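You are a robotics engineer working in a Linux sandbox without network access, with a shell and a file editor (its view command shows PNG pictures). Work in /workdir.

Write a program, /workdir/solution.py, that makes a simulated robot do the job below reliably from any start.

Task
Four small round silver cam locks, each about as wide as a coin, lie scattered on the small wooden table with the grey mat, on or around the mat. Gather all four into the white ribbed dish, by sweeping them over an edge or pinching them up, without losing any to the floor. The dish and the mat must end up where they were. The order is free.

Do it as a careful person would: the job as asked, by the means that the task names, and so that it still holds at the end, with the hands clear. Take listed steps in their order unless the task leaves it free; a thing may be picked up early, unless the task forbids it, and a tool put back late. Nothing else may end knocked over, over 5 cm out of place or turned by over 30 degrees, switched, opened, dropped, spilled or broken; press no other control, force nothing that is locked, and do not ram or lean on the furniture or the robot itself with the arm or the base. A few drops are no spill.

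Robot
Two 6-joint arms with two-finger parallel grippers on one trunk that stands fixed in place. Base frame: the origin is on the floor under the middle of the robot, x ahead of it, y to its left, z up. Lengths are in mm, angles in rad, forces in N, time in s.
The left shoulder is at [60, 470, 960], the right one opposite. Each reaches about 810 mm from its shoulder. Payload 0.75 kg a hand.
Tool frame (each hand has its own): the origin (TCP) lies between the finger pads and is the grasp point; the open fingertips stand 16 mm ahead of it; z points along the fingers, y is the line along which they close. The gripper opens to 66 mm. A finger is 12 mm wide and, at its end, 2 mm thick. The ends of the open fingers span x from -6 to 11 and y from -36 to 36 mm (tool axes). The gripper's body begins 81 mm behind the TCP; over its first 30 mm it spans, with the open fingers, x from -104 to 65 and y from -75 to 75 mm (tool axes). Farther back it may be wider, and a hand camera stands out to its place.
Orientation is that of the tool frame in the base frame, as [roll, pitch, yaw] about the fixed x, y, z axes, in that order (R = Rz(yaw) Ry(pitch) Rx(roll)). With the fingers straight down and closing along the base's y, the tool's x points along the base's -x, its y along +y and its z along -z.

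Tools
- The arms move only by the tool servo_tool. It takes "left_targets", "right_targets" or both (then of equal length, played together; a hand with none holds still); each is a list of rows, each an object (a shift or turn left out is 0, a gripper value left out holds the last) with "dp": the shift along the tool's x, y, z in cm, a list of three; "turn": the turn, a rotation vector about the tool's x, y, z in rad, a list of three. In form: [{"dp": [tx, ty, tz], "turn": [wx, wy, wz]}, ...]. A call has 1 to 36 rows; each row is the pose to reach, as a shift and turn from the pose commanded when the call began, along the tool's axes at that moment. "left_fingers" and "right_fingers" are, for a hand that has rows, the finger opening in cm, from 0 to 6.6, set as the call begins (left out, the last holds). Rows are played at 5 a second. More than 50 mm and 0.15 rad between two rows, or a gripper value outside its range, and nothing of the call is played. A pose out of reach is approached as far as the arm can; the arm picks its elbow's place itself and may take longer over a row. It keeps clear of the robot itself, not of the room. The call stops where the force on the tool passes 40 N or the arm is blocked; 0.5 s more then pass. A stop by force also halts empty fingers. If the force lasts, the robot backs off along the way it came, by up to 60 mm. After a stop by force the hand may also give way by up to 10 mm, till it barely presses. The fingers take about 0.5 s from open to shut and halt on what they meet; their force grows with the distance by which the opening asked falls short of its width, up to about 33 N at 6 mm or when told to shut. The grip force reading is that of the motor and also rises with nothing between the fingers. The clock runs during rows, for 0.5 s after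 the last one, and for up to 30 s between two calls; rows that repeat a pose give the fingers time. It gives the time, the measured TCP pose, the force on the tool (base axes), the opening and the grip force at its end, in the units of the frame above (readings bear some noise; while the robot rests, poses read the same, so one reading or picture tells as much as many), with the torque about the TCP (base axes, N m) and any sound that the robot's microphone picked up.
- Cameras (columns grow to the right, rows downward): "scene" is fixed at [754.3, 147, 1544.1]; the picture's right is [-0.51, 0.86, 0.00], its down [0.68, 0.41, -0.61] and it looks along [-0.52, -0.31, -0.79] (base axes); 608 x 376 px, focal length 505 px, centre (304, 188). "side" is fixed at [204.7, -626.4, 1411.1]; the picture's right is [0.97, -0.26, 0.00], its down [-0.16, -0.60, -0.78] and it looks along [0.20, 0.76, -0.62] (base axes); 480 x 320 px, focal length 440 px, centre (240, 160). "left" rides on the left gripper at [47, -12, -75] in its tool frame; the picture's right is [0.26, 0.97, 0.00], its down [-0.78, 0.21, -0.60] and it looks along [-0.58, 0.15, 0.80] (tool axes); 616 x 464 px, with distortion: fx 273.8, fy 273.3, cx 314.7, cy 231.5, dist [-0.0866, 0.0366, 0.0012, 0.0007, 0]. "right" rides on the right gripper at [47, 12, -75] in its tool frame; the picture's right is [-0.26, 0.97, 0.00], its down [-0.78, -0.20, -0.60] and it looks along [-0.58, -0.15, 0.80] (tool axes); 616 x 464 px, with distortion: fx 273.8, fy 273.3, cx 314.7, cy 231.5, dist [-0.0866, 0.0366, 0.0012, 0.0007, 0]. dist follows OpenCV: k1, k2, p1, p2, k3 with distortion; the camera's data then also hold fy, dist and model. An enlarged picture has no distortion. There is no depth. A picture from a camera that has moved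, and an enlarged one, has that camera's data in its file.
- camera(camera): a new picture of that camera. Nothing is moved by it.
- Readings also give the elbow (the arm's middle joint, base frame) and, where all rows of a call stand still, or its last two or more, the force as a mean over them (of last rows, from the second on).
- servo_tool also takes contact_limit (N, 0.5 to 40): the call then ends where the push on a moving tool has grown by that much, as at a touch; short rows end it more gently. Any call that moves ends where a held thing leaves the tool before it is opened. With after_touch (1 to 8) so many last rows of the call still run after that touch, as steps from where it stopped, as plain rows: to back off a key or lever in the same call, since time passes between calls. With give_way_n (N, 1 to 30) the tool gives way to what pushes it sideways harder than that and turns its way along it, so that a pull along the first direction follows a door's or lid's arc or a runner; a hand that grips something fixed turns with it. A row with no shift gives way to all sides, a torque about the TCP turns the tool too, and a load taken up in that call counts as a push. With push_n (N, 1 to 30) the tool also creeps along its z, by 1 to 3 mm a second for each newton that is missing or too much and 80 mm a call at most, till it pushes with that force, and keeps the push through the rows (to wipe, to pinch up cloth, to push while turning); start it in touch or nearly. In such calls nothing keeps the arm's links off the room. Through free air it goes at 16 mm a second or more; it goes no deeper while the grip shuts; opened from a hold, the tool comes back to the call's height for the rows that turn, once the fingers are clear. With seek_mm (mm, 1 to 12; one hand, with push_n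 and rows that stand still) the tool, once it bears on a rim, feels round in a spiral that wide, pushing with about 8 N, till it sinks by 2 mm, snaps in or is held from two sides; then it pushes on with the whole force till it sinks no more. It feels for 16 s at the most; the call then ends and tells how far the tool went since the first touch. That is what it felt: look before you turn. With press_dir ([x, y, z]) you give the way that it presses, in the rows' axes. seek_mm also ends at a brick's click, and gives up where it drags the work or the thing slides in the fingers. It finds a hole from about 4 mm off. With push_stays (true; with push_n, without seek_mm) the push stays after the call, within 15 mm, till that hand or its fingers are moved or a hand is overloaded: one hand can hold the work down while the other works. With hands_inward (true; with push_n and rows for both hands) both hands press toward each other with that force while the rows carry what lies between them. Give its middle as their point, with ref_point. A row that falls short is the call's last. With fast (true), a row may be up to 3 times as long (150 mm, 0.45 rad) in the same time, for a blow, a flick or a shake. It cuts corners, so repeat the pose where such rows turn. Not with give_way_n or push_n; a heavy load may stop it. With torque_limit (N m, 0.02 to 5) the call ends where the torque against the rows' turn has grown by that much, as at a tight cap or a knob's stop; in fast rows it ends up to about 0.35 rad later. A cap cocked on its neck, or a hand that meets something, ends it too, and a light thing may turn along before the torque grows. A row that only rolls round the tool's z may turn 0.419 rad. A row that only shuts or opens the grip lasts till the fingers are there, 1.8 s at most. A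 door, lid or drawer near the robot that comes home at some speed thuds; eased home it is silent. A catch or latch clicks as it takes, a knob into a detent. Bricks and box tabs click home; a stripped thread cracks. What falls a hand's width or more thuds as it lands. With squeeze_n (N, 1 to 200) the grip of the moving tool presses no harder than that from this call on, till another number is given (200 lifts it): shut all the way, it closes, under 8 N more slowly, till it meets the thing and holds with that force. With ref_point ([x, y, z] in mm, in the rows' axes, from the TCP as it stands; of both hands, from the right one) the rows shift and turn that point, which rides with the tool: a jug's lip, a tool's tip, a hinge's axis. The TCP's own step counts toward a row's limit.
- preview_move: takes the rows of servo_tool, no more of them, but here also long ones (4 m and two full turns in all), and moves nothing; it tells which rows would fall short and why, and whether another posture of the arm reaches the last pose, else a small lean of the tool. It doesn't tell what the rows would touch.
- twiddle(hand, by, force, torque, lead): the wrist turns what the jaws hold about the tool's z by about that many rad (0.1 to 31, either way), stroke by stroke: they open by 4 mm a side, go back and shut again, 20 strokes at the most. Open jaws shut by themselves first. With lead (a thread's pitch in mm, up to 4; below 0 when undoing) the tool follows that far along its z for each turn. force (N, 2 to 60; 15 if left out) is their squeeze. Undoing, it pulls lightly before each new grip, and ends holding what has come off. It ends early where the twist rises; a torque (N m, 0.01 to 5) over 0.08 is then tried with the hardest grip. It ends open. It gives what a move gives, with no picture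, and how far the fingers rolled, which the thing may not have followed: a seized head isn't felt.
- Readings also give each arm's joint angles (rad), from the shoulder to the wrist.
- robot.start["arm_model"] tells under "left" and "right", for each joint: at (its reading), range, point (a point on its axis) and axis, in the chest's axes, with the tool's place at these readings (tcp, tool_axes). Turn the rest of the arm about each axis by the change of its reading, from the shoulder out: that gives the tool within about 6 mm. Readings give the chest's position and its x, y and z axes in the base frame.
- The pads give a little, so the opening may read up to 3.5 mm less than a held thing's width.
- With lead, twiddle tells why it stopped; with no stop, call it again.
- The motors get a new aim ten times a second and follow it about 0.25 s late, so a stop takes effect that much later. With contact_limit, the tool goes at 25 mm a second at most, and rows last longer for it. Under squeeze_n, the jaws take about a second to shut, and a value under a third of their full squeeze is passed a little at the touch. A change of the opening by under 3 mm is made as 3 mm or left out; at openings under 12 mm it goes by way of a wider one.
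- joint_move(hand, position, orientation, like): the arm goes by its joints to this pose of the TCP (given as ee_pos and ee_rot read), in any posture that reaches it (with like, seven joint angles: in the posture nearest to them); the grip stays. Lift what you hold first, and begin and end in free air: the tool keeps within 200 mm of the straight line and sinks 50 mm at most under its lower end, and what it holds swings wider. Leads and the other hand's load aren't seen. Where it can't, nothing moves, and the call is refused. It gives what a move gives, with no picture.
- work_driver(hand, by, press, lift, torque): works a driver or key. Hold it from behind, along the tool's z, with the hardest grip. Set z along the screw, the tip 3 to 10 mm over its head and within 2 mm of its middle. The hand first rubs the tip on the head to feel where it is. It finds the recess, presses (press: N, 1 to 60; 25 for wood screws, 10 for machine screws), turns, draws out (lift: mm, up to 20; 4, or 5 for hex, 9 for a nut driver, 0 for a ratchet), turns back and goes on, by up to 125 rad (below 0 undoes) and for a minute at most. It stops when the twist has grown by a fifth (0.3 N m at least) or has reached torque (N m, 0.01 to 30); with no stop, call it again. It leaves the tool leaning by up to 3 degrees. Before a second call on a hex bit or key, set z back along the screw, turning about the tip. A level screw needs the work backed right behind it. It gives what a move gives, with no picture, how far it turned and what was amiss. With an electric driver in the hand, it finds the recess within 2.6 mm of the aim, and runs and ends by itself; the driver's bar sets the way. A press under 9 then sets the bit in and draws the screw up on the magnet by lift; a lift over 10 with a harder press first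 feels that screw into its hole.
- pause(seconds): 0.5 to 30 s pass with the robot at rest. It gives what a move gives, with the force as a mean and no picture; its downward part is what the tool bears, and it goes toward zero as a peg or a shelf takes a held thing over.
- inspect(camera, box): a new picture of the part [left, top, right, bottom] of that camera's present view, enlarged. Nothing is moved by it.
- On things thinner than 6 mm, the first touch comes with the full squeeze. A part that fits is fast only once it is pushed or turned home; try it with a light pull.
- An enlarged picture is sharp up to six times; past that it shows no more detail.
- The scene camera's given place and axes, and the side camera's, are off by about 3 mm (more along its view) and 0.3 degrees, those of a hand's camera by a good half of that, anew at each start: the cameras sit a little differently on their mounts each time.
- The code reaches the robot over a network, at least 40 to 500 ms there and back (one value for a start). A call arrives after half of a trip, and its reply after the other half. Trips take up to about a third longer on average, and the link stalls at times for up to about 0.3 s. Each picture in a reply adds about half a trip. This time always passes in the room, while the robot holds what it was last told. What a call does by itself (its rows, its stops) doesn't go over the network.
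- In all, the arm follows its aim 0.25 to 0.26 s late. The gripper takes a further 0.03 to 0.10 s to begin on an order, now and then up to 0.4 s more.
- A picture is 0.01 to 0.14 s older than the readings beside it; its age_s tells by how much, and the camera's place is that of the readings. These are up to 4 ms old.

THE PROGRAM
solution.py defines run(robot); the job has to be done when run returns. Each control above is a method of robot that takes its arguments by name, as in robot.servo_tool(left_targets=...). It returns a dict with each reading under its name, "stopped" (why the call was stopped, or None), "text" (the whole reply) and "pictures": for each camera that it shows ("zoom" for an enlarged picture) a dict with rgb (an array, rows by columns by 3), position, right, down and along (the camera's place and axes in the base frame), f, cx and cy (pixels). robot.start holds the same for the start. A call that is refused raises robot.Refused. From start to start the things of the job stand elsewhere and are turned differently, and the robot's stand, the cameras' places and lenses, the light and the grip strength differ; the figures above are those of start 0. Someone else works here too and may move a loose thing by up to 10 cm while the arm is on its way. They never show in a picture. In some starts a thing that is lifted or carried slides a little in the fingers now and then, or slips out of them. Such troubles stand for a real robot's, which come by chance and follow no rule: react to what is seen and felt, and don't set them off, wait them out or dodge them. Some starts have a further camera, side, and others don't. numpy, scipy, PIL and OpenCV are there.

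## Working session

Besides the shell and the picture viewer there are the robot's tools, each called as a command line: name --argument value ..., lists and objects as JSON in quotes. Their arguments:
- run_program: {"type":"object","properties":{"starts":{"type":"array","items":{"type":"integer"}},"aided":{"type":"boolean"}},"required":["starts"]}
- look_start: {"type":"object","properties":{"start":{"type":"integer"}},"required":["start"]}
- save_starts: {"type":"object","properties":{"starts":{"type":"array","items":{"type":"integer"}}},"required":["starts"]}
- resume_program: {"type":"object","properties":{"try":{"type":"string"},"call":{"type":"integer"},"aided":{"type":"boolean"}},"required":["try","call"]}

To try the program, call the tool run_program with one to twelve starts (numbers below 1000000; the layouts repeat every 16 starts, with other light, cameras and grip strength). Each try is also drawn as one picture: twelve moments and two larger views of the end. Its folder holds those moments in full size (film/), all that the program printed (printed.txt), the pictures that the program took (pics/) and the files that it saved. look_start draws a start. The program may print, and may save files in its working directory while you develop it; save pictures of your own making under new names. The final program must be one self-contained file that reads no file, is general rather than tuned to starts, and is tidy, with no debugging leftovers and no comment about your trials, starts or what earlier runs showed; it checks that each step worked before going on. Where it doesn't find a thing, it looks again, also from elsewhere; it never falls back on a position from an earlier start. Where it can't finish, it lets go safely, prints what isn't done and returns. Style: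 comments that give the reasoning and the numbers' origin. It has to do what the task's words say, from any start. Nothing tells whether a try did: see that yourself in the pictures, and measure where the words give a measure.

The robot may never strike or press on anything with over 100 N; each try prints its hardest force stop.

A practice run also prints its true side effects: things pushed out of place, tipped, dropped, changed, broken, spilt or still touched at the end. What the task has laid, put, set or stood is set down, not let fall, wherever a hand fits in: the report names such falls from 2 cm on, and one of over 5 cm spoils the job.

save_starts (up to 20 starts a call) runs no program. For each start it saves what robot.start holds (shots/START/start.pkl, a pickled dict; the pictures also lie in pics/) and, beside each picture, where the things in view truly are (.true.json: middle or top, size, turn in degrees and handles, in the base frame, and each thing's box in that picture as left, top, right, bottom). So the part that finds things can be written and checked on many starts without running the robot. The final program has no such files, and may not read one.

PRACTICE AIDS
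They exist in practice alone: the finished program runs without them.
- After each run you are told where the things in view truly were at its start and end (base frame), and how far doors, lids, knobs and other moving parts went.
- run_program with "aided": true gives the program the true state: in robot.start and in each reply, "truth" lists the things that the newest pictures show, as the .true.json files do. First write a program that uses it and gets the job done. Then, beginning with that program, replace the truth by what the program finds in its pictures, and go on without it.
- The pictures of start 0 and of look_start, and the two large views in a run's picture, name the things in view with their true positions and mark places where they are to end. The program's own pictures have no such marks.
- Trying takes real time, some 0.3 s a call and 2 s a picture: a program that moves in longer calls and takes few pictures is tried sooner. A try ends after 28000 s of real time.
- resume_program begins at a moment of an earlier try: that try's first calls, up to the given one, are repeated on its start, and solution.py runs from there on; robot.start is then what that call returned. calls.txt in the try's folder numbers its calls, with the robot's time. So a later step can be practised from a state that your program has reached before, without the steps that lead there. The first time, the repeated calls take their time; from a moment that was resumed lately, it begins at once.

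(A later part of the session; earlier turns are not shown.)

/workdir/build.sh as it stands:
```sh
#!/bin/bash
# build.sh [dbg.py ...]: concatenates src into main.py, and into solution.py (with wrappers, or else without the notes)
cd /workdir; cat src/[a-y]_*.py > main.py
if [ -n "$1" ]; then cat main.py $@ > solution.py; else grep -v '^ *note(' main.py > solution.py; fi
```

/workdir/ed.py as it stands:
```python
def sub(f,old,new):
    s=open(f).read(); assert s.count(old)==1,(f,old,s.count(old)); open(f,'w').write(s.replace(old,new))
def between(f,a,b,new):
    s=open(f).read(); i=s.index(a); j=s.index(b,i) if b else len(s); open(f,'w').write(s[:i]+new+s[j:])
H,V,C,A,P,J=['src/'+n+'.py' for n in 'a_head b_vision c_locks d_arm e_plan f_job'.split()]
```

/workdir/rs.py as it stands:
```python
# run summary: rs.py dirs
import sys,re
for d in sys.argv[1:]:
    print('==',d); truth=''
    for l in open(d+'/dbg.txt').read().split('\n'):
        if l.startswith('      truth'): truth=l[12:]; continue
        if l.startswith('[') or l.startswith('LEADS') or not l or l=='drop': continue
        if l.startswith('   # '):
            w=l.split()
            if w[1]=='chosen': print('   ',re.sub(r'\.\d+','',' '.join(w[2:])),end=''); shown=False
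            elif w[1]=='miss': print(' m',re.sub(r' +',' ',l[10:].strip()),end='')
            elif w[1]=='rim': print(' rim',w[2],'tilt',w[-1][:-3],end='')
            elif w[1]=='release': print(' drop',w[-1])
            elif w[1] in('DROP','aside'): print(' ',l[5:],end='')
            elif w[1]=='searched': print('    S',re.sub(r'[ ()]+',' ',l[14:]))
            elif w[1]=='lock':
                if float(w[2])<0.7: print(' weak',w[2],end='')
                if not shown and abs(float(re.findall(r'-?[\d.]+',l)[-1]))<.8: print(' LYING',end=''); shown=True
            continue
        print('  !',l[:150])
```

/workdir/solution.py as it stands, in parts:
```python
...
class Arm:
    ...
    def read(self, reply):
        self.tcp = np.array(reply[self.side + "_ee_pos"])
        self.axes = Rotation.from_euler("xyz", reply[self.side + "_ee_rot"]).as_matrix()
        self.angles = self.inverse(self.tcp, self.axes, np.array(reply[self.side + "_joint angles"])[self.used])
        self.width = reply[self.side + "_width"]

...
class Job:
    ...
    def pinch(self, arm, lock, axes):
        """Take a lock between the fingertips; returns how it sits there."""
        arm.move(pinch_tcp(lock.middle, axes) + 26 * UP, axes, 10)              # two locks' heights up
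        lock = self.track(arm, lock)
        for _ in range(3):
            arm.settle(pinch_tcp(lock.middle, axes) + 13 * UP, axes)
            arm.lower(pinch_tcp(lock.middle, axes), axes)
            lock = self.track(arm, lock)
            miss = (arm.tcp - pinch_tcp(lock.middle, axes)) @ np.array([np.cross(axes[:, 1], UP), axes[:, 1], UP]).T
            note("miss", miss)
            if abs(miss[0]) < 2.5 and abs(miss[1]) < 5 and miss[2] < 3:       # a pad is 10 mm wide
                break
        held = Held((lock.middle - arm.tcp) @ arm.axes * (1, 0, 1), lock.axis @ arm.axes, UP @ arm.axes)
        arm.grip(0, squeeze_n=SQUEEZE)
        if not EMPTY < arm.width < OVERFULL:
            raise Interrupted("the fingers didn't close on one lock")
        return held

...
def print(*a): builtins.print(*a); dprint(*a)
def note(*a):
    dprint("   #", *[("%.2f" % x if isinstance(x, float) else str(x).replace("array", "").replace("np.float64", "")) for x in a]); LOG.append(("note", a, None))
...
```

run_program --starts '[3013,3014,3015,110,3007,3003]' --aided true

```text
start 3013: the program ran to its end; ended at 275 s after 119 calls; force stops 0; side effects: none; picture: runs/023_start3013/film.png
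truly, at the start (base frame, mm): cam lock middle [640.0, 109.0, 794.0], turned -90.0 degrees; ramekin middle [570.0, -11.0, 803.0], turned 0.0 degrees; cam lock middle [600.0, 169.0, 794.0], turned -90.0 degrees; cam lock middle [550.0, 109.0, 794.0], turned -90.0 degrees; cam lock middle [510.0, 169.0, 794.0], turned -90.0 degrees; heatproof iron mat middle [600.0, 149.0, 784.0], turned -90.0 degrees; lift platform middle [629.0, 79.0, 760.0], slid to -0.0 (shut 0.0, open 500.0)
truly, at the end (base frame, mm): cam lock middle [564.0, -38.0, 794.0], turned -90.0 degrees; ramekin middle [570.0, -10.0, 803.0], turned 1.0 degrees; cam lock middle [584.0, -24.0, 794.0], turned -101.0 degrees; cam lock middle [583.0, -6.0, 794.0], turned -88.0 degrees; cam lock middle [564.0, 4.0, 796.0], turned -104.0 degrees; heatproof iron mat middle [600.0, 148.0, 784.0], turned -90.0 degrees
truly, parts that move: lift platform slides from 0 (shut) to 500 (open) mm: -0 at the start, -0 to -0 on the way, -0 at the end; cabinet lift crank turns from 0 (shut) to 360 (open) degrees: -0 at the start, -0 to -0 on the way, -0 at the end
All four cam locks are in the dish.

start 3014: the program ran to its end; ended at 267 s after 149 calls; force stops 0; side effects: none; picture: runs/023_start3014/film.png
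truly, at the start (base frame, mm): cam lock middle [578.0, -20.0, 794.0], turned -90.0 degrees; ramekin middle [508.0, -140.0, 803.0], turned 0.0 degrees; cam lock middle [538.0, 40.0, 794.0], turned -90.0 degrees; cam lock middle [488.0, -20.0, 794.0], turned -90.0 degrees; cam lock middle [448.0, 40.0, 794.0], turned -90.0 degrees; heatproof iron mat middle [538.0, 20.0, 784.0], turned -90.0 degrees; lift platform middle [567.0, -50.0, 760.0], slid to -0.0 (shut 0.0, open 500.0)
truly, at the end (base frame, mm): cam lock middle [507.0, -161.0, 794.0], turned -110.0 degrees; ramekin middle [512.0, -149.0, 803.0], turned -1.0 degrees; cam lock middle [492.0, -149.0, 794.0], turned -127.0 degrees; cam lock middle [528.0, -174.0, 794.0], turned -132.0 degrees; cam lock middle [519.0, -134.0, 794.0], turned -81.0 degrees; heatproof iron mat middle [538.0, 20.0, 784.0], turned -90.0 degrees
truly, parts that move: lift platform slides from 0 (shut) to 500 (open) mm: -0 at the start, -0 to -0 on the way, -0 at the end; cabinet lift crank turns from 0 (shut) to 360 (open) degrees: -0 at the start, -0 to -0 on the way, -0 at the end
the lock is no longer in its place
All four cam locks are in the dish.

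start 3015: the program ran to its end; ended at 183 s after 101 calls; force stops 0; side effects: none; picture: runs/023_start3015/film.png
truly, at the start (base frame, mm): cam lock middle [610.0, -20.0, 794.0], turned -90.0 degrees; ramekin middle [540.0, -140.0, 803.0], turned 0.0 degrees; cam lock middle [570.0, 40.0, 794.0], turned -90.0 degrees; cam lock middle [520.0, -20.0, 794.0], turned -90.0 degrees; cam lock middle [480.0, 40.0, 794.0], turned -90.0 degrees; heatproof iron mat middle [570.0, 20.0, 784.0], turned -90.0 degrees; lift platform middle [599.0, -50.0, 760.0], slid to -0.0 (shut 0.0, open 500.0)
truly, at the end (base frame, mm): cam lock middle [554.0, -148.0, 795.0], turned -84.0 degrees; ramekin middle [540.0, -140.0, 803.0], turned 0.0 degrees; cam lock middle [538.0, -153.0, 794.0], turned -101.0 degrees; cam lock middle [552.0, -133.0, 794.0], turned -102.0 degrees; cam lock middle [529.0, -131.0, 794.0], turned -126.0 degrees
truly, parts that move: lift platform slides from 0 (shut) to 500 (open) mm: -0 at the start, -0 to -0 on the way, -0 at the end; cabinet lift crank turns from 0 (shut) to 360 (open) degrees: -0 at the start, -0 to -0 on the way, -0 at the end
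All four cam locks are in the dish.

start 110: the program ran to its end; ended at 181 s after 108 calls; force stops 0; side effects: none; picture: runs/023_start110/film.png
truly, at the start (base frame, mm): cam lock middle [561.0, -70.0, 794.0], turned -90.0 degrees; ramekin middle [491.0, -190.0, 803.0], turned 0.0 degrees; cam lock middle [521.0, -10.0, 794.0], turned -90.0 degrees; cam lock middle [471.0, -70.0, 794.0], turned -90.0 degrees; cam lock middle [431.0, -10.0, 794.0], turned -90.0 degrees; heatproof iron mat middle [521.0, -30.0, 784.0], turned -90.0 degrees; lift platform middle [550.0, -100.0, 760.0], slid to -0.0 (shut 0.0, open 500.0)
truly, at the end (base frame, mm): cam lock middle [469.0, -193.0, 794.0], turned -126.0 degrees; ramekin middle [491.0, -190.0, 803.0], turned 0.0 degrees; cam lock middle [476.0, -180.0, 794.0], turned -96.0 degrees; cam lock middle [502.0, -211.0, 794.0], turned -74.0 degrees; cam lock middle [502.0, -182.0, 794.0], turned -106.0 degrees; heatproof iron mat middle [522.0, -30.0, 784.0], turned -90.0 degrees; lift platform middle [550.0, -100.0, 760.0], slid to -0.0 (shut 0.0, open 500.0)
truly, parts that move: lift platform slides from 0 (shut) to 500 (open) mm: -0 at the start, -0 to -0 on the way, -0 at the end; cabinet lift crank turns from 0 (shut) to 360 (open) degrees: -0 at the start, -0 to -0 on the way, -0 at the end
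the dish is not where it was seen
All four cam locks are in the dish.

start 3007: the program ran to its end; ended at 193 s after 103 calls; force stops 0; side effects: none; picture: runs/023_start3007/film.png
truly, at the start (base frame, mm): cam lock middle [640.0, 112.0, 794.0], turned -90.0 degrees; ramekin middle [570.0, -8.0, 803.0], turned 0.0 degrees; cam lock middle [600.0, 172.0, 794.0], turned -90.0 degrees; cam lock middle [550.0, 112.0, 794.0], turned -90.0 degrees; cam lock middle [510.0, 172.0, 794.0], turned -90.0 degrees; lift platform middle [629.0, 82.0, 760.0], slid to -0.0 (shut 0.0, open 500.0); heatproof iron mat middle [600.0, 152.0, 784.0], turned -90.0 degrees
truly, at the end (base frame, mm): cam lock middle [585.0, -24.0, 794.0], turned -99.0 degrees; ramekin middle [570.0, -8.0, 803.0], turned 0.0 degrees; cam lock middle [589.0, -6.0, 794.0], turned -90.0 degrees; cam lock middle [571.0, -13.0, 794.0], turned -95.0 degrees; cam lock middle [555.0, 11.0, 794.0], turned 161.0 degrees; heatproof iron mat middle [600.0, 152.0, 784.0], turned -90.0 degrees
truly, parts that move: lift platform slides from 0 (shut) to 500 (open) mm: -0 at the start, -0 to -0 on the way, -0 at the end; cabinet lift crank turns from 0 (shut) to 360 (open) degrees: -0 at the start, -0 to -0 on the way, -0 at the end
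All four cam locks are in the dish.

start 3003: the program ran to its end; ended at 218 s after 111 calls; force stops 0; side effects: none; picture: runs/023_start3003/film.png
truly, at the start (base frame, mm): cam lock middle [590.0, -48.0, 794.0], turned -90.0 degrees; ramekin middle [520.0, -168.0, 803.0], turned 0.0 degrees; cam lock middle [550.0, 12.0, 794.0], turned -90.0 degrees; cam lock middle [500.0, -48.0, 794.0], turned -90.0 degrees; cam lock middle [460.0, 12.0, 794.0], turned -90.0 degrees; heatproof iron mat middle [550.0, -8.0, 784.0], turned -90.0 degrees; lift platform middle [579.0, -78.0, 760.0], slid to -0.0 (shut 0.0, open 500.0)
truly, at the end (base frame, mm): cam lock middle [511.0, -157.0, 794.0], turned -60.0 degrees; ramekin middle [520.0, -168.0, 803.0], turned 0.0 degrees; cam lock middle [496.0, -166.0, 796.0], turned -50.0 degrees; cam lock middle [534.0, -160.0, 794.0], turned -101.0 degrees; cam lock middle [514.0, -177.0, 794.0], turned -78.0 degrees
truly, parts that move: lift platform slides from 0 (shut) to 500 (open) mm: -0 at the start, -0 to -0 on the way, -0 at the end; cabinet lift crank turns from 0 (shut) to 360 (open) degrees: -0 at the start, -0 to -0 on the way, -0 at the end
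All four cam locks are in the dish.
```

```bash
cd /workdir && python rs.py runs/023_start* && cat runs/023_start3014/dbg.txt | cut -c1-190 | sed -n 1,110p
```

```text
== runs/023_start110
    right [419 -8 787] 10 m [-1.7 -0.2 -0.4] rim 0.65 tilt 15 drop 0.36
    right [460 -68 787] 10 m [0.2 0.3 0.7] rim 0.58 tilt -4 drop 2.44
    right [550 -67 787] 22 m [-0.4 -1.4 -0.9] rim 0.35 tilt -10  ! the dish is not where it was seen
 rim 0.61 tilt -9 drop 3.23
    right [510 -8 787] 25 m [-1.7 -0.2 -0.6] rim 0.62 tilt 0 drop 7.25
  ! All four cam locks are in the dish.
== runs/023_start3003
    right [497 -41 785] 16 m [-0.3 -1.3 -0.6] rim 0.56 tilt 20 drop 0.77
    right [457 18 785] 22 m [ 1.7 -1.8 0.7] rim 0.69 tilt 0 drop -2.13
    right [547 18 785] 37 m [ 1.2 -0.4 -0.8] rim 0.57 tilt 20 drop 6.79
    right [587 -41 785] 37 m [-0.5 -0. -1.1] rim 0.56 tilt 15 drop 8.80
  ! All four cam locks are in the dish.
== runs/023_start3007
    left [640 113 795] 40 m [-1.5 -1. -1.2] rim 0.67 tilt 44 drop 17.91
    left [600 173 795] 34 m [ 0.8 -0.6 -1.4] rim 0.55 tilt 44 drop 19.61
    left [550 112 795] 34 m [ 1.2 -0.7 -0.4] rim 0.70 tilt 44 drop 15.67
    left [510 173 795] 28 m [1.7 0.5 0.8] rim 0.59 tilt 40 drop 19.87
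  ! All four cam locks are in the dish.
== runs/023_start3013
    left [599 164 788] 34 m [-0.2 0.3 -0.6] rim 0.55 tilt 44 drop 14.74
    left [639 103. 788] 40 m [ 0.7 -0. -1. ] rim 0.58 tilt 49 drop 22.49
    left [549. 104 788] 34 m [-0.3 0.1 -0.2] rim 0.62 tilt 44 drop 17.21
    left [508 163 788] 28 m [ 0.4 -1.9 -0.5] rim 0.56 tilt 39 drop 16.54
  ! All four cam locks are in the dish.
== runs/023_start3014
    right [487 -20 790] 19 weak 0.12 LYING  ! the lock is no longer in its place
    right [447. 39 790] 25 m [ 4.1 -3.3 1.3] m [-0.9 -0.1 2.3] rim 0.67 tilt 24 drop -1.63
    right [488 38 790] 31 m [ 3.1 -4.8 0.4] m [-3.4 0.9 3.1] m [ 4.6 -0.4 1.1] rim 0.62 tilt 14 drop 0.93
    right [537 39 790] 40 m [-6.5 -1.6 3.1] m [4.3 1.1 1.6] m [2.5 0.1 2.1] rim 0.68 tilt 5 drop 1.01
    right [577 -19 790] 40 m [ 3.5 -4.1 2.3] m [-0.1 0.2 1.6] rim 0.54 tilt 10 drop 4.35
  ! All four cam locks are in the dish.
== runs/023_start3015
    right [526 -23 793. ] 25 m [-1.3 -0.1 0.1] rim 0.64 tilt 19 drop -1.14
    right [487 36 793. ] 31 m [ 1.3 -2. -1.8] rim 0.71 tilt 4 drop 2.58
    right [576 36 793. ] 46 m [ 0.6 -1.7 1.9] rim 0.76 tilt 10 drop 0.91
    right [616 -23 793. ] 46 m [-0.8 -1.1 0.3] rim 0.61 tilt 19 drop 8.14
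  ! All four cam locks are in the dish.
[1] t3.3 l to [ 250.  235. 1050.] miss rtz [-2.1 -0.1 11.7] rot 2.9 q4 1.92 F [14. -1.  6.] w 66.1 lead [-2 -9 -1  2  5 -2]
[3] t7.4 r to [ 250. -235. 1050.] miss rtz [-2.9  0.9 12.5] rot 2.8 q4 1.91 F [12.  1.  7.] w 66.1 lead [-6 -7  1  5  0 -5]
   # dish 1.00 [ 507.7 -141.3  820.8]
   # inside 0.91 []
   # locks [(([487., -20., 791.]), (0.94)), (([447.,  40., 791.]), (0.92)), (([577., -20., 791.]), (0.79)), (([537.,  40., 791.]), (0.75))]
   # chosen right [487.2 -20.2 790.8] 19.00
[11] t19.7 r to [478. -30. 870.] miss rtz [-2.7  0.5 -0.4] rot 0.4 q4 1.07 F [-16.   1.   1.] w 31.8 lead [ -3   1 -25   5   2  -1]
      truth [(448.0, 40.0, 794.0, 0), (488.0, -20.0, 794.0, 0), (538.0, 40.0, 794.0, 0), (578.0, -20.0, 794.0, 0)]
   # lock 0.88 [492.7 -18.9 787.7] [ 5.5  1.3 -3.1] [0.  0.1 1. ]
[13] t23.4 r to [492. -19. 827.] miss rtz [ 0.8 -0.5 -2.7] rot 0.3 q4 0.96 F [-23.   0.   2.] w 31.8 lead [ -2  -6 -22   3   1  -7]
      truth [(448.0, 40.0, 794.0, 0), (489.0, 38.0, 794.0, 0), (538.0, 40.0, 794.0, 0), (578.0, -20.0, 794.0, 0)]
   # lock 0.12 [487.8 -11.9 790.2] [-4.9  7.   2.5] [ 0.8  0.6 -0. ]
the lock is no longer in its place
[16] t27.7 r to [493. -19. 871.] miss rtz [1.3 0.  2.5] rot 0.5 q4 0.90 F [-3.  1. -9.] w 31.8 lead [ -2 -47 -19   2   7  -3]
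[17] t31.9 r to [ 250. -235. 1050.] miss rtz [-2.7 -0.8  7.1] rot 1.7 q4 1.92 F [13. -2.  3.] w 31.8 lead [  4 -21  -3  -2  10   1]
   # dish 1.00 [ 507.6 -141.3  820.7]
   # inside 0.92 []
   # locks [(([488.,  38., 791.]), (0.94)), (([447.,  40., 791.]), (0.92)), (([577., -20., 791.]), (0.79)), (([537.,  40., 791.]), (0.76))]
   # chosen right [447.   39.8 790.8] 25.00
[25] t44.0 r to [435.  24. 870.] miss rtz [ 0.2 -1.9  0.1] rot 0.1 q4 1.11 F [-24.   0.  -1.] w 31.8 lead [  5  -4 -22   3   5  -3]
   # lock 0.93 [454.3  46.3 781.3] [ 7.3  6.5 -9.5] [-0.1  0.1  1. ]
[27] t48.3 r to [453.  44. 820.] miss rtz [ 1.   1.3 -1.2] rot 0.4 q4 0.93 F [-27.  -1.   1.] w 31.8 lead [  3  -9 -16   5   6  -1]
   # lock 0.79 [446.7  45.9 788.2] [-7.6 -0.4  6.8] [-0. -0.  1.]
[29] t50.2 r to [445.  44. 814.] miss rtz [-1.3  0.7 -1.4] rot 0.8 q4 0.98 F [28.  0. -5.] w 31.8 lead [  2 -53   7   1 -14   4]
[30] t52.0 r to [445.  44. 801.] miss rtz [-0.1  1.4  3. ] rot 0.4 q4 1.00 F [1. 1. 9.] w 31.8 lead [-3  2 -3  0 -4  4]
[31] t53.6 r to [445.  44. 799.] miss rtz [2.5 0.2 5.1] rot 0.4 q4 0.98 F [-20.   1.   4.] w 31.8 lead [-2 -6 -4 -2 -5  1]
   # lock 0.80 [442.9  46.8 789.9] [-3.7  0.9  1.8] [-0.1  0.   1. ]
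   # miss [ 4.1 -3.3  1.3]
[33] t55.7 r to [442.  45. 816.] miss rtz [-2.1 -0.2 -1.4] rot 0.4 q4 1.01 F [24. -0. -7.] w 31.8 lead [  1 -49  -4   6   6  -5]
[34] t57.1 r to [442.  45. 816.] miss rtz [-0.6  0.3  0.1] rot 0.4 q4 0.99 F [-23.  -0.   4.] w 31.8 lead [ -4  -8 -15   7  -3  -9]
[35] t59.1 r to [442.  45. 803.] miss rtz [1.2 0.1 1.5] rot 0.5 q4 1.01 F [12.  0.  7.] w 31.8 lead [-3 -5 -2  6 -3 -8]
   # lock 0.88 [444.   48.6 789.1] [ 1.   1.7 -0.8] [-0.1  0.1  1. ]
   # miss [-0.9 -0.1  2.3]
[38] t67.4 r to [ 514. -128.  860.] miss rtz [-1.  -0.3  1.7] rot 0.2 q4 1.40 F [13.  1. -6.] w 13.6 lead [ -3 -46  -1   9  -1  -9]
      truth [(489.0, 38.0, 794.0, 0), (521.0, -133.0, 857.0, 8), (538.0, 40.0, 794.0, 0), (578.0, -20.0, 794.0, 0)]
   # rim 0.67 [ 502.5 -134.3  815.9] [-5.4 -4.4  0. ] 24.81
[40] t69.4 r to [ 509. -121.  851.] miss rtz [ 1.2 -0.1 -0.5] rot 0.4 q4 1.41 F [ 5. -2.  5.] w 13.6 lead [ 2 -9 -2  3 -1  1]
[41] t72.2 r to [ 509. -121.  814.] miss rtz [1.1 0.6 0.6] rot 0.5 q4 1.43 F [ 3. -1.  5.] w 13.6 lead [ 1 -8 -2  4  3 -1]
[42] t74.2 r to [ 509. -121.  802.] miss rtz [-2.   0.7 -1.6] rot 0.5 q4 1.44 F [-15.   0.   3.] w 13.6 lead [ 1 -8 -6  8 -4 -3]
   # release [  5.9  15.2 -30.7] -1.63
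[44] t79.0 r to [ 506. -120.  871.] miss rtz [1.5 0.3 2.8] rot 0.4 q4 1.39 F [-2.  0. -8.] w 19.6 lead [ -1 -46 -10   3  -1   2]
[45] t83.0 r to [ 250. -235. 1050.] miss rtz [-1.2  1.   8.7] rot 1.7 q4 1.91 F [11. -1.  2.] w 19.6 lead [  1 -23   2  -1   3   1]
   # dish 0.95 [ 509.9 -143.8  819.3]
   # inside 0.90 []
[50] t90.9 r to [ 485. -144.  922.] miss rtz [1.1 1.  1.2] rot 0.3 q4 1.24 F [-14.   1.  -1.] w 65.8 lead [ -4  -8 -12   3   2  -4]
      truth [(489.0, 38.0, 794.0, 0), (517.0, -127.0, 794.0, 0), (538.0, 40.0, 794.0, 0), (578.0, -20.0, 794.0, 0)]
   # inside 0.90 [(([  6.,  15., -29.]), (1.02))]
[52] t97.3 r to [ 250. -235. 1050.] miss rtz [-1.8  1.   9.1] rot 1.6 q4 1.91 F [ 9. -2.  2.] w 65.8 lead [  1 -22   3   1  -1   3]
   # locks [(([488.,  38., 791.]), (0.89)), (([577., -20., 791.]), (0.85)), (([537.,  40., 791.]), (0.73))]
   # chosen right [488.3  38.2 790.8] 31.00
[56] t107.8 r to [473.  20. 870.] miss rtz [-0.1  0.5  1.2] rot 0.3 q4 1.11 F [-21.   1.   0.] w 31.8 lead [ -3  -7 -12   2  -6  -4]
   # lock 0.90 [487.1  41.2 791.4] [-1.2  3.   0.6] [-0.   0.1  1. ]
[58] t111.6 r to [485.  38. 831.] miss rtz [-0.9  0.3 -0.7] rot 0.4 q4 0.97 F [-23.  -1.   3.] w 31.8 lead [  1  -8 -14   1  -8  -6]
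   # lock 0.83 [483.9  43.8 790.7] [-3.1  2.5 -0.8] [-0.  0.  1.]
[60] t113.7 r to [481.  41. 817.] miss rtz [-0.3 -0.3 -2.3] rot 0.5 q4 0.97 F [-7. -1.  4.] w 31.8 lead [  2 -16   9   2 -18  -2]
[61] t115.5 r to [481.  41. 804.] miss rtz [ 0.5 -0.2  1.9] rot 0.5 q4 0.99 F [ 6. -0.  5.] w 31.8 lead [ 2 -6 -4  3 -2 -3]
   # lock 0.88 [478.7  44.8 792.2] [-5.2  1.   1.5] [-0.1  0.1  1. ]
   # miss [ 3.1 -4.8  0.4]
[63] t117.6 r to [476.  42. 818.] miss rtz [-1.6  0.1 -3.4] rot 0.4 q4 1.01 F [26.  0. -7.] w 31.8 lead [  0 -49  -3   8   5  -6]
[64] t119.5 r to [476.  42. 805.] miss rtz [2.5 0.7 2.8] rot 0.4 q4 0.99 F [-22.   1.   4.] w 31.8 lead [ -3 -16   1  -2 -19   4]
[65] t121.1 r to [476.  42. 804.] miss rtz [2.  0.4 2.6] rot 0.7 q4 1.00 F [8. 1. 3.] w 31.8 lead [ -1 -14   2  -5  -5   6]
   # lock 0.89 [482.5  48.6 789.7] [ 3.8  3.8 -2.4] [-0.1  0.1  1. ]
   # miss [-3.4  0.9  3.1]
[67] t123.2 r to [480.  46. 816.] miss rtz [0.1 0.3 1.4] rot 0.4 q4 0.95 F [-25.   1.   3.] w 31.8 lead [ -1 -11 -13  -1   0   7]
[68] t125.2 r to [480.  46. 803.] miss rtz [ 1.7 -0.2  2.4] rot 0.6 q4 0.96 F [ 5. -0.  5.] w 31.8 lead [-1 -9  0  1 -6  2]
   # lock 0.82 [480.5  46.6 791. ] [-2.  -2.   1.3] [0.  0.1 1. ]
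   # miss [ 4.6 -0.4  1.1]
[71] t134.1 r to [ 518. -152.  859.] miss rtz [-1.7  1.5  0.7] rot 0.3 q4 1.16 F [12.  1. -5.] w 13.6 lead [ -4 -43  -6  -4   1   1]
      truth [(511.0, -162.0, 843.0, 20), (517.0, -127.0, 794.0, 0), (538.0, 40.0, 794.0, 0), (578.0, -20.0, 794.0, 0)]
   # rim 0.62 [ 512.  -135.7  826.8] [-3.7 -5.5  0. ] 14.78
[73] t136.0 r to [ 520. -144.  850.] miss rtz [ 0.2 -0.6  1.4] rot 0.4 q4 1.11 F [-23.  -3.  -0.] w 13.6 lead [  4  -7 -17  -6   6   2]
[74] t138.4 r to [ 520. -144.  824.] miss rtz [3.  0.8 2.3] rot 1.0 q4 1.13 F [ 3. -0.  5.] w 13.6 lead [ 3 -4 -5 -6  2  4]
[75] t139.8 r to [ 520. -144.  824.] miss rtz [ 0.7  0.  -0.3] rot 0.3 q4 1.13 F [-11.  -2.   1.] w 13.6 lead [  1  -9 -11  -1   2  -3]
[76] t141.7 r to [ 520. -144.  812.] miss rtz [ 1.  -1.1  0.9] rot 0.4 q4 1.14 F [-0.  0.  4.] w 13.6 lead [-1 -7 -3 -3 -2 -1]
   # release [  5.5 -12.3 -26.7] 0.93
[78] t146.2 r to [ 522. -145.  871.] miss rtz [-1.   0.8 -2.7] rot 0.3 q4 1.09 F [-1. -0. -7.] w 19.6 lead [ -1 -48 -16   2   4  -7]
[79] t150.3 r to [ 250. -235. 1050.] miss rtz [-2.4  1.   9.2] rot 1.6 q4 1.91 F [12. -0.  5.] w 19.6 lead [  2 -18  -1   2   0  -3]
   # dish 0.94 [ 509.8 -145.1  818.3]
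   # inside 0.93 [(([  5., -13., -30.]), (0.91)), (([  7.,  15., -30.]), (0.52))]
   # locks [(([577., -20., 791.]), (0.8)), (([537.,  39., 791.]), (0.75))]
   # chosen right [537.2  39.5 790.8] 40.00
[86] t161.5 r to [515.  16. 870.] miss rtz [-0.9 -2.  -2.4] rot 0.5 q4 1.12 F [-21.   1.   2.] w 31.5 lead [  0 -12 -10  -7 -12   5]
      truth [(516.0, -156.0, 794.0, 0), (517.0, -128.0, 794.0, 0), (538.0, 40.0, 794.0, 0), (578.0, -20.0, 794.0, 0)]
   # lock 1.02 [533.2  48.  788.1] [-3.9  8.6 -2.7] [-0.1  0.   1. ]
[88] t165.5 r to [529.  44. 827.] miss rtz [-0.3  0.3 -1. ] rot 0.4 q4 0.91 F [-28.  -1.   3.] w 31.5 lead [  3 -12  -9  -8   0  11]
   # lock 0.90 [529.   49.  790.9] [-4.2  0.9  2.8] [-0.   0.1  1. ]
[90] t167.4 r to [525.  45. 817.] miss rtz [ 1.8 -0.9  3.9] rot 0.7 q4 0.93 F [ 6. -1.  5.] w 31.5 lead [ 4 -8 -2 -8 -4 15]
[91] t168.8 r to [525.  45. 817.] miss rtz [-0.2  0.2 -1.1] rot 0.5 q4 0.93 F [-8. -0.  3.] w 31.5 lead [  1 -12   1  12  -4 -10]
[92] t170.7 r to [525.  45. 804.] miss rtz [-0.6  1.7  1.2] rot 0.3 q4 0.94 F [-5.  1.  5.] w 31.5 lead [-2 -5 -9 -4 -1  6]
   # lock 0.79 [530.6  55.4 788.9] [ 1.6  6.5 -1.9] [-0.  0.  1.]
   # miss [-6.5 -1.6  3.1]
[94] t172.8 r to [526.  51. 815.] miss rtz [-1.  -0.1  0.8] rot 0.4 q4 0.89 F [-27.  -1.   2.] w 31.5 lead [  4  -3 -25  -7   9  11]
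[95] t174.8 r to [526.  51. 802.] miss rtz [1.6 0.3 3.2] rot 0.5 q4 0.87 F [-23.  -1.   6.] w 31.5 lead [  4  -5 -14 -14  -5  17]
[96] t176.4 r to [526.  51. 800.] miss rtz [2.5 0.6 5.1] rot 0.8 q4 0.87 F [9. 0. 7.] w 31.5 lead [ 2 -2  3 -3  0  8]
   # lock 0.99 [529.7  53.8 790.2] [-1.  -1.6  1.3] [-0.1  0.1  1. ]
   # miss [4.3 1.1 1.6]
[98] t178.7 r to [526.  49. 816.] miss rtz [-1.5  0.7 -6.8] rot 1.1 q4 0.89 F [23.  1. -8.] w 31.5 lead [ -3 -57   5   5  -4  -5]
[99] t180.3 r to [526.  49. 816.] miss rtz [-1.1  0.4 -2.1] rot 0.2 q4 0.90 F [30.  0. -5.] w 31.5 lead [ -1 -52  -3   0  -3   0]
[100] t182.2 r to [526.  49. 803.] miss rtz [ 2.5 -0.3  2.5] rot 0.7 q4 0.88 F [-9.  0.  5.] w 31.5 lead [-2 -9 -8  0 -3 -4]
[101] t183.8 r to [526.  49. 802.] miss rtz [2.7 0.6 3.1] rot 0.8 q4 0.89 F [ 5. -0.  6.] w 31.5 lead [-1 -9  5 -1  5  1]
   # lock 0.94 [529.4  54.3 789.8] [-0.2  0.5 -0.5] [-0.1  0.1  1. ]
   # miss [2.5 0.1 2.1]
[104] t192.8 r to [ 504. -140.  860.] miss rtz [ 0.2 -0.   2. ] rot 0.3 q4 1.10 F [16.  0. -5.] w 13.6 lead [ -2 -46  -5   3   4   0]
      truth [(501.0, -141.0, 859.0, 38), (516.0, -156.0, 794.0, 0), (517.0, -128.0, 794.0, 0), (578.0, -20.0, 794.0, 0)]
   # rim 0.68 [ 508.3 -144.1  813.8] [-1.9 -4.3  0. ] 5.33
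[106] t194.8 r to [ 503. -139.  852.] miss rtz [ 0.6 -0.  -0.3] rot 0.1 q4 1.11 F [-1. -1.  5.] w 13.6 lead [ 3 -7 -2  3 -2  1]
[107] t197.6 r to [ 503. -139.  813.] miss rtz [0.5 0.3 0.1] rot 0.3 q4 1.15 F [ 5. -1.  5.] w 13.6 lead [ 2 -5 -5  6  3 -5]
[108] t199.6 r to [ 503. -139.  801.] miss rtz [1.5 0.7 1. ] rot 0.3 q4 1.15 F [4. 1. 6.] w 13.6 lead [-4 -5 -2  5  4 -5]
   # release [-11.2   5.5 -26. ] 1.01
[110] t204.4 r to [ 503. -137.  871.] miss rtz [ 1.1 -1.7  1.2] rot 0.4 q4 1.08 F [-2.  1. -9.] w 19.6 lead [ -1 -47 -17  -6   4   7]
```

```bash
cd /workdir && python - <<'EOF'
from ed import *
s=open(J).read()
i=s.index("            if abs(miss[0]) < 2.5"); print(s[i-500:i+200])
sub(J,"""            if abs(miss[0]) < 2.5 and abs(miss[1]) < 5 and miss[2] < 3:       # a pad is 10 mm wide
""","""            # A pad is 10 mm wide, and a leaning one also covers what lies under the finger.
            if abs(miss[0] + 3 * axes[2, 0]) < 2.5 + 3 * abs(axes[2, 0]) and abs(miss[1]) < 5 and miss[2] < 3:
""")
EOF
./build.sh && python -m py_compile solution.py && awk 'length>120' solution.py | wc -l && grep -c "note(" solution.py; python -m pyflakes solution.py 2>&1 | head; diff final_v1.py solution.py; cp solution.py final_v2.py; md5sum solution.py
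```

```text
 sits there."""
        arm.move(pinch_tcp(lock.middle, axes) + 26 * UP, axes, 10)              # two locks' heights up
        lock = self.track(arm, lock)
        for _ in range(3):
            arm.settle(pinch_tcp(lock.middle, axes) + 13 * UP, axes)
            arm.lower(pinch_tcp(lock.middle, axes), axes)
            lock = self.track(arm, lock)
            miss = (arm.tcp - pinch_tcp(lock.middle, axes)) @ np.array([np.cross(axes[:, 1], UP), axes[:, 1], UP]).T
            note("miss", miss)
            if abs(miss[0]) < 2.5 and abs(miss[1]) < 5 and miss[2] < 3:       # a pad is 10 mm wide
                break
        held = Held((lock.middle - arm.tcp) @ arm.axes * (1, 0, 1), lock.axis 
0
0
python3.13: No module named pyflakes
401a402,403
> # A fingertip's edge in tool axes, from its outline in the hands' pictures; +x is the camera's side.
> TIP_Z, TIP_REAR, TIP_MIDDLE, TIP_FRONT = 15.5, 9.0, 3.8, -1.4
430a433,453
> def mounting_error(pic, opening):
>     """How far a hand's camera sits from its given place, by where it shows the black fingertips.
> 
>     The picture is in tool axes. The error is up to 5 mm, which is as much as a pinch forgives.
>     """
>     corners = np.array([(TIP_REAR + 2, 9, -14), (TIP_REAR, 0, 0), (TIP_FRONT, 0, 0), (TIP_FRONT - 2.7, 0, -14)])
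>     corners += (0, opening / 2, TIP_Z)                  # the outline of a finger's last 14 mm
>     fingers = np.array([corners, corners[::-1] * (1, -1, 1)])
>     edges = np.diff(fingers, axis=1)
>     points = fingers[:, :-1] + np.linspace(0.15, 0.85, 6)[:, None, None, None] * edges
>     outward = unit(np.cross(points - pic["position"], edges))
>     error = np.zeros(3)
>     for step in (1.0, 0.25):
>         errors = error + step * (np.array(list(np.ndindex(15, 15, 15))) - 7)
>         beside, finger = (colours(pic, (points + side * step * outward).reshape(-1, 3) - errors[:, None])
>                           for side in (1, -1))
>         contrast = np.nan_to_num(beside - finger).mean((1, 2)) / pic["rgb"].mean()
>         error = errors[contrast.argmax()]
>     return error * (contrast.max() > 0.15)              # against a dark ground, the given place stands
> 
> 
450a474,475
>         self.mount_error = mounting_error(self.mount, self.width)
>         self.mount["position"] += self.mount_error
496c521,522
<         return enlarge(self.robot, self.side, view, point, half)
---
>         pic = enlarge(self.robot, self.side, view, point, half)
>         return pic and dict(pic, position=pic["position"] + self.axes @ self.mount_error)
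551c577
<                 if np.linalg.norm(self.tcp - tcp) < 16:
---
>                 if apart(self.tcp, tcp) < 16 and self.tcp[2] > tcp[2] - 16:     # too high does no harm
591d616
< TIP_Z, TIP_REAR, TIP_FRONT = 16.0, 9.5, -0.5  # a fingertip's edge in tool axes; +x is the camera's side
654c679
<     across = 4.5 - 2.5 * lean         # leaning, the pad crosses the lock's side nearer to its front
---
>     across = TIP_MIDDLE + 2 * lean    # a leaning pad still meets a lock that is short of its tip, but none beyond
727c752
<     return wall - axes @ (4.5, 0, TIP_Z - 9), axes      # 9 mm deep, the inner finger's flank still clears the rim
---
>     return wall - axes @ (TIP_MIDDLE, 0, TIP_Z - 9), axes     # 9 mm deep, the inner finger's flank clears the rim
991c1016,1017
<             if abs(miss[0]) < 2.5 and abs(miss[1]) < 5 and miss[2] < 3:       # a pad is 10 mm wide
---
>             # A pad is 10 mm wide, and a leaning one also covers what lies under the finger.
>             if abs(miss[0] + 3 * axes[2, 0]) < 2.5 + 3 * abs(axes[2, 0]) and abs(miss[1]) < 5 and miss[2] < 3:
2d078873e92724a0693df25f266699c3  solution.py
```

run_program --starts '[3017,3018,3019,3020,3021,3022,3023,3024]'

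```text
start 3017: the program ran to its end; ended at 246 s after 119 calls; force stops 0; side effects: none; picture: runs/024_start3017/film.png
truly, at the start (base frame, mm): cam lock middle [540.0, -75.0, 794.0], turned -90.0 degrees; ramekin middle [470.0, -195.0, 803.0], turned 0.0 degrees; cam lock middle [500.0, -15.0, 794.0], turned -90.0 degrees; cam lock middle [450.0, -75.0, 794.0], turned -90.0 degrees; cam lock middle [410.0, -15.0, 794.0], turned -90.0 degrees; heatproof iron mat middle [500.0, -35.0, 784.0], turned -90.0 degrees; lift platform middle [529.0, -105.0, 760.0], slid to -0.0 (shut 0.0, open 500.0)
truly, at the end (base frame, mm): cam lock middle [467.0, -210.0, 794.0], turned -104.0 degrees; ramekin middle [470.0, -195.0, 803.0], turned 0.0 degrees; cam lock middle [452.0, -185.0, 794.0], turned -102.0 degrees; cam lock middle [468.0, -193.0, 797.0], turned -124.0 degrees; cam lock middle [482.0, -185.0, 794.0], turned -105.0 degrees; heatproof iron mat middle [500.0, -35.0, 784.0], turned -90.0 degrees; lift platform middle [529.0, -105.0, 760.0], slid to -0.0 (shut 0.0, open 500.0)
truly, parts that move: lift platform slides from 0 (shut) to 500 (open) mm: -0 at the start, -0 to -0 on the way, -0 at the end; cabinet lift crank turns from 0 (shut) to 360 (open) degrees: -0 at the start, -0 to -0 on the way, -0 at the end
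the lock is no longer in its place
All four cam locks are in the dish.

start 3018: the program ran to its end; ended at 197 s after 106 calls; force stops 0; side effects: none; picture: runs/024_start3018/film.png
truly, at the start (base frame, mm): cam lock middle [583.0, -20.0, 794.0], turned -90.0 degrees; ramekin middle [513.0, -140.0, 803.0], turned 0.0 degrees; cam lock middle [543.0, 40.0, 794.0], turned -90.0 degrees; cam lock middle [493.0, -20.0, 794.0], turned -90.0 degrees; cam lock middle [453.0, 40.0, 794.0], turned -90.0 degrees; heatproof iron mat middle [543.0, 20.0, 784.0], turned -90.0 degrees; lift platform middle [572.0, -50.0, 760.0], slid to -0.0 (shut 0.0, open 500.0)
truly, at the end (base frame, mm): cam lock middle [508.0, -131.0, 795.0], turned -38.0 degrees; ramekin middle [513.0, -140.0, 803.0], turned 0.0 degrees; cam lock middle [499.0, -143.0, 794.0], turned -122.0 degrees; cam lock middle [520.0, -122.0, 794.0], turned -73.0 degrees; cam lock middle [525.0, -149.0, 794.0], turned -132.0 degrees; heatproof iron mat middle [545.0, 20.0, 784.0], turned -90.0 degrees
truly, parts that move: lift platform slides from 0 (shut) to 500 (open) mm: -0 at the start, -0 to -0 on the way, -0 at the end; cabinet lift crank turns from 0 (shut) to 360 (open) degrees: -0 at the start, -0 to -0 on the way, -0 at the end
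All four cam locks are in the dish.

start 3019: the program ran to its end; ended at 204 s after 109 calls; force stops 0; side effects: none; picture: runs/024_start3019/film.png
truly, at the start (base frame, mm): cam lock middle [590.0, -48.0, 794.0], turned -90.0 degrees; ramekin middle [520.0, -168.0, 803.0], turned 0.0 degrees; cam lock middle [550.0, 12.0, 794.0], turned -90.0 degrees; cam lock middle [500.0, -48.0, 794.0], turned -90.0 degrees; cam lock middle [460.0, 12.0, 794.0], turned -90.0 degrees; heatproof iron mat middle [550.0, -8.0, 784.0], turned -90.0 degrees; lift platform middle [579.0, -78.0, 760.0], slid to -0.0 (shut 0.0, open 500.0)
truly, at the end (base frame, mm): cam lock middle [539.0, -174.0, 796.0], turned -72.0 degrees; ramekin middle [520.0, -168.0, 803.0], turned 0.0 degrees; cam lock middle [519.0, -182.0, 794.0], turned -107.0 degrees; cam lock middle [531.0, -156.0, 794.0], turned -102.0 degrees; cam lock middle [507.0, -159.0, 794.0], turned -127.0 degrees
truly, parts that move: lift platform slides from 0 (shut) to 500 (open) mm: -0 at the start, -0 to -0 on the way, -0 at the end; cabinet lift crank turns from 0 (shut) to 360 (open) degrees: -0 at the start, -0 to -0 on the way, -0 at the end
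All four cam locks are in the dish.

start 3020: the program ran to its end; ended at 198 s after 111 calls; force stops 0; side effects: none; picture: runs/024_start3020/film.png
truly, at the start (base frame, mm): cam lock middle [590.0, 21.0, 794.0], turned -90.0 degrees; ramekin middle [520.0, -99.0, 803.0], turned 0.0 degrees; cam lock middle [550.0, 81.0, 794.0], turned -90.0 degrees; cam lock middle [500.0, 21.0, 794.0], turned -90.0 degrees; cam lock middle [460.0, 81.0, 794.0], turned -90.0 degrees; heatproof iron mat middle [550.0, 61.0, 784.0], turned -90.0 degrees; lift platform middle [579.0, -9.0, 760.0], slid to -0.0 (shut 0.0, open 500.0)
truly, at the end (base frame, mm): cam lock middle [528.0, -104.0, 796.0], turned -47.0 degrees; ramekin middle [520.0, -99.0, 803.0], turned 0.0 degrees; cam lock middle [516.0, -121.0, 794.0], turned -95.0 degrees; cam lock middle [538.0, -95.0, 794.0], turned -122.0 degrees; cam lock middle [512.0, -89.0, 794.0], turned -71.0 degrees; heatproof iron mat middle [550.0, 61.0, 784.0], turned -90.0 degrees
truly, parts that move: lift platform slides from 0 (shut) to 500 (open) mm: -0 at the start, -0 to -0 on the way, -0 at the end; cabinet lift crank turns from 0 (shut) to 360 (open) degrees: -0 at the start, -0 to -0 on the way, -0 at the end
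All four cam locks are in the dish.

start 3021: the program ran to its end; ended at 284 s after 125 calls; force stops 0; side effects: none; picture: runs/024_start3021/film.png
truly, at the start (base frame, mm): cam lock middle [590.0, 24.0, 794.0], turned -90.0 degrees; ramekin middle [520.0, -96.0, 803.0], turned 0.0 degrees; cam lock middle [550.0, 84.0, 794.0], turned -90.0 degrees; cam lock middle [500.0, 24.0, 794.0], turned -90.0 degrees; cam lock middle [460.0, 84.0, 794.0], turned -90.0 degrees; heatproof iron mat middle [550.0, 64.0, 784.0], turned -90.0 degrees; lift platform middle [579.0, -6.0, 760.0], slid to -0.0 (shut 0.0, open 500.0)
truly, at the end (base frame, mm): cam lock middle [521.0, -96.0, 795.0], turned -20.0 degrees; ramekin middle [520.0, -96.0, 803.0], turned 0.0 degrees; cam lock middle [514.0, -117.0, 794.0], turned -107.0 degrees; cam lock middle [537.0, -94.0, 794.0], turned -119.0 degrees; cam lock middle [509.0, -85.0, 794.0], turned -73.0 degrees; heatproof iron mat middle [550.0, 64.0, 784.0], turned -90.0 degrees
truly, parts that move: lift platform slides from 0 (shut) to 500 (open) mm: -0 at the start, -0 to -0 on the way, -0 at the end; cabinet lift crank turns from 0 (shut) to 360 (open) degrees: -0 at the start, -0 to -0 on the way, -0 at the end
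All four cam locks are in the dish.

start 3022: the program ran to its end; ended at 216 s after 108 calls; force stops 0; side effects: none; picture: runs/024_start3022/film.png
truly, at the start (base frame, mm): cam lock middle [561.0, -70.0, 794.0], turned -90.0 degrees; ramekin middle [491.0, -190.0, 803.0], turned 0.0 degrees; cam lock middle [521.0, -10.0, 794.0], turned -90.0 degrees; cam lock middle [471.0, -70.0, 794.0], turned -90.0 degrees; cam lock middle [431.0, -10.0, 794.0], turned -90.0 degrees; heatproof iron mat middle [521.0, -30.0, 784.0], turned -90.0 degrees; lift platform middle [550.0, -100.0, 760.0], slid to -0.0 (shut 0.0, open 500.0)
truly, at the end (base frame, mm): cam lock middle [500.0, -205.0, 794.0], turned -64.0 degrees; ramekin middle [491.0, -190.0, 803.0], turned 0.0 degrees; cam lock middle [475.0, -212.0, 794.0], turned -80.0 degrees; cam lock middle [503.0, -183.0, 794.0], turned -103.0 degrees; cam lock middle [478.0, -187.0, 794.0], turned -104.0 degrees; heatproof iron mat middle [521.0, -28.0, 784.0], turned -90.0 degrees; lift platform middle [550.0, -100.0, 760.0], slid to -0.0 (shut 0.0, open 500.0)
truly, parts that move: lift platform slides from 0 (shut) to 500 (open) mm: -0 at the start, -0 to -0 on the way, -0 at the end; cabinet lift crank turns from 0 (shut) to 360 (open) degrees: -0 at the start, -0 to -0 on the way, -0 at the end
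All four cam locks are in the dish.

start 3023: the program ran to its end; ended at 217 s after 121 calls; force stops 0; side effects: none; picture: runs/024_start3023/film.png
truly, at the start (base frame, mm): cam lock middle [640.0, 112.0, 794.0], turned -90.0 degrees; ramekin middle [570.0, -8.0, 803.0], turned 0.0 degrees; cam lock middle [600.0, 172.0, 794.0], turned -90.0 degrees; cam lock middle [550.0, 112.0, 794.0], turned -90.0 degrees; cam lock middle [510.0, 172.0, 794.0], turned -90.0 degrees; heatproof iron mat middle [600.0, 152.0, 784.0], turned -90.0 degrees
truly, at the end (base frame, mm): cam lock middle [587.0, -28.0, 794.0], turned -102.0 degrees; ramekin middle [570.0, -8.0, 803.0], turned 0.0 degrees; cam lock middle [576.0, -17.0, 794.0], turned -108.0 degrees; cam lock middle [596.0, -9.0, 794.0], turned -80.0 degrees; cam lock middle [577.0, 0.0, 796.0], turned -71.0 degrees; heatproof iron mat middle [600.0, 152.0, 784.0], turned -90.0 degrees
truly, parts that move: lift platform slides from 0 (shut) to 500 (open) mm: -0 at the start, -0 to -0 on the way, -0 at the end; cabinet lift crank turns from 0 (shut) to 360 (open) degrees: -0 at the start, -0 to -0 on the way, -0 at the end
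the dish is not where it was seen
All four cam locks are in the dish.

start 3024: the program ran to its end; ended at 181 s after 105 calls; force stops 0; side effects: none; picture: runs/024_start3024/film.png
truly, at the start (base frame, mm): cam lock middle [548.0, -70.0, 794.0], turned -90.0 degrees; ramekin middle [478.0, -190.0, 803.0], turned 0.0 degrees; cam lock middle [508.0, -10.0, 794.0], turned -90.0 degrees; cam lock middle [458.0, -70.0, 794.0], turned -90.0 degrees; cam lock middle [418.0, -10.0, 794.0], turned -90.0 degrees; heatproof iron mat middle [508.0, -30.0, 784.0], turned -90.0 degrees; lift platform middle [537.0, -100.0, 760.0], slid to -0.0 (shut 0.0, open 500.0)
truly, at the end (base frame, mm): cam lock middle [467.0, -212.0, 794.0], turned -74.0 degrees; ramekin middle [478.0, -190.0, 803.0], turned 0.0 degrees; cam lock middle [484.0, -206.0, 794.0], turned -85.0 degrees; cam lock middle [499.0, -186.0, 794.0], turned -123.0 degrees; cam lock middle [468.0, -185.0, 794.0], turned -78.0 degrees; heatproof iron mat middle [508.0, -30.0, 784.0], turned -90.0 degrees; lift platform middle [537.0, -100.0, 760.0], slid to -0.0 (shut 0.0, open 500.0)
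truly, parts that move: lift platform slides from 0 (shut) to 500 (open) mm: -0 at the start, -0 to -0 on the way, -0 at the end; cabinet lift crank turns from 0 (shut) to 360 (open) degrees: -0 at the start, -0 to -0 on the way, -0 at the end
All four cam locks are in the dish.
```

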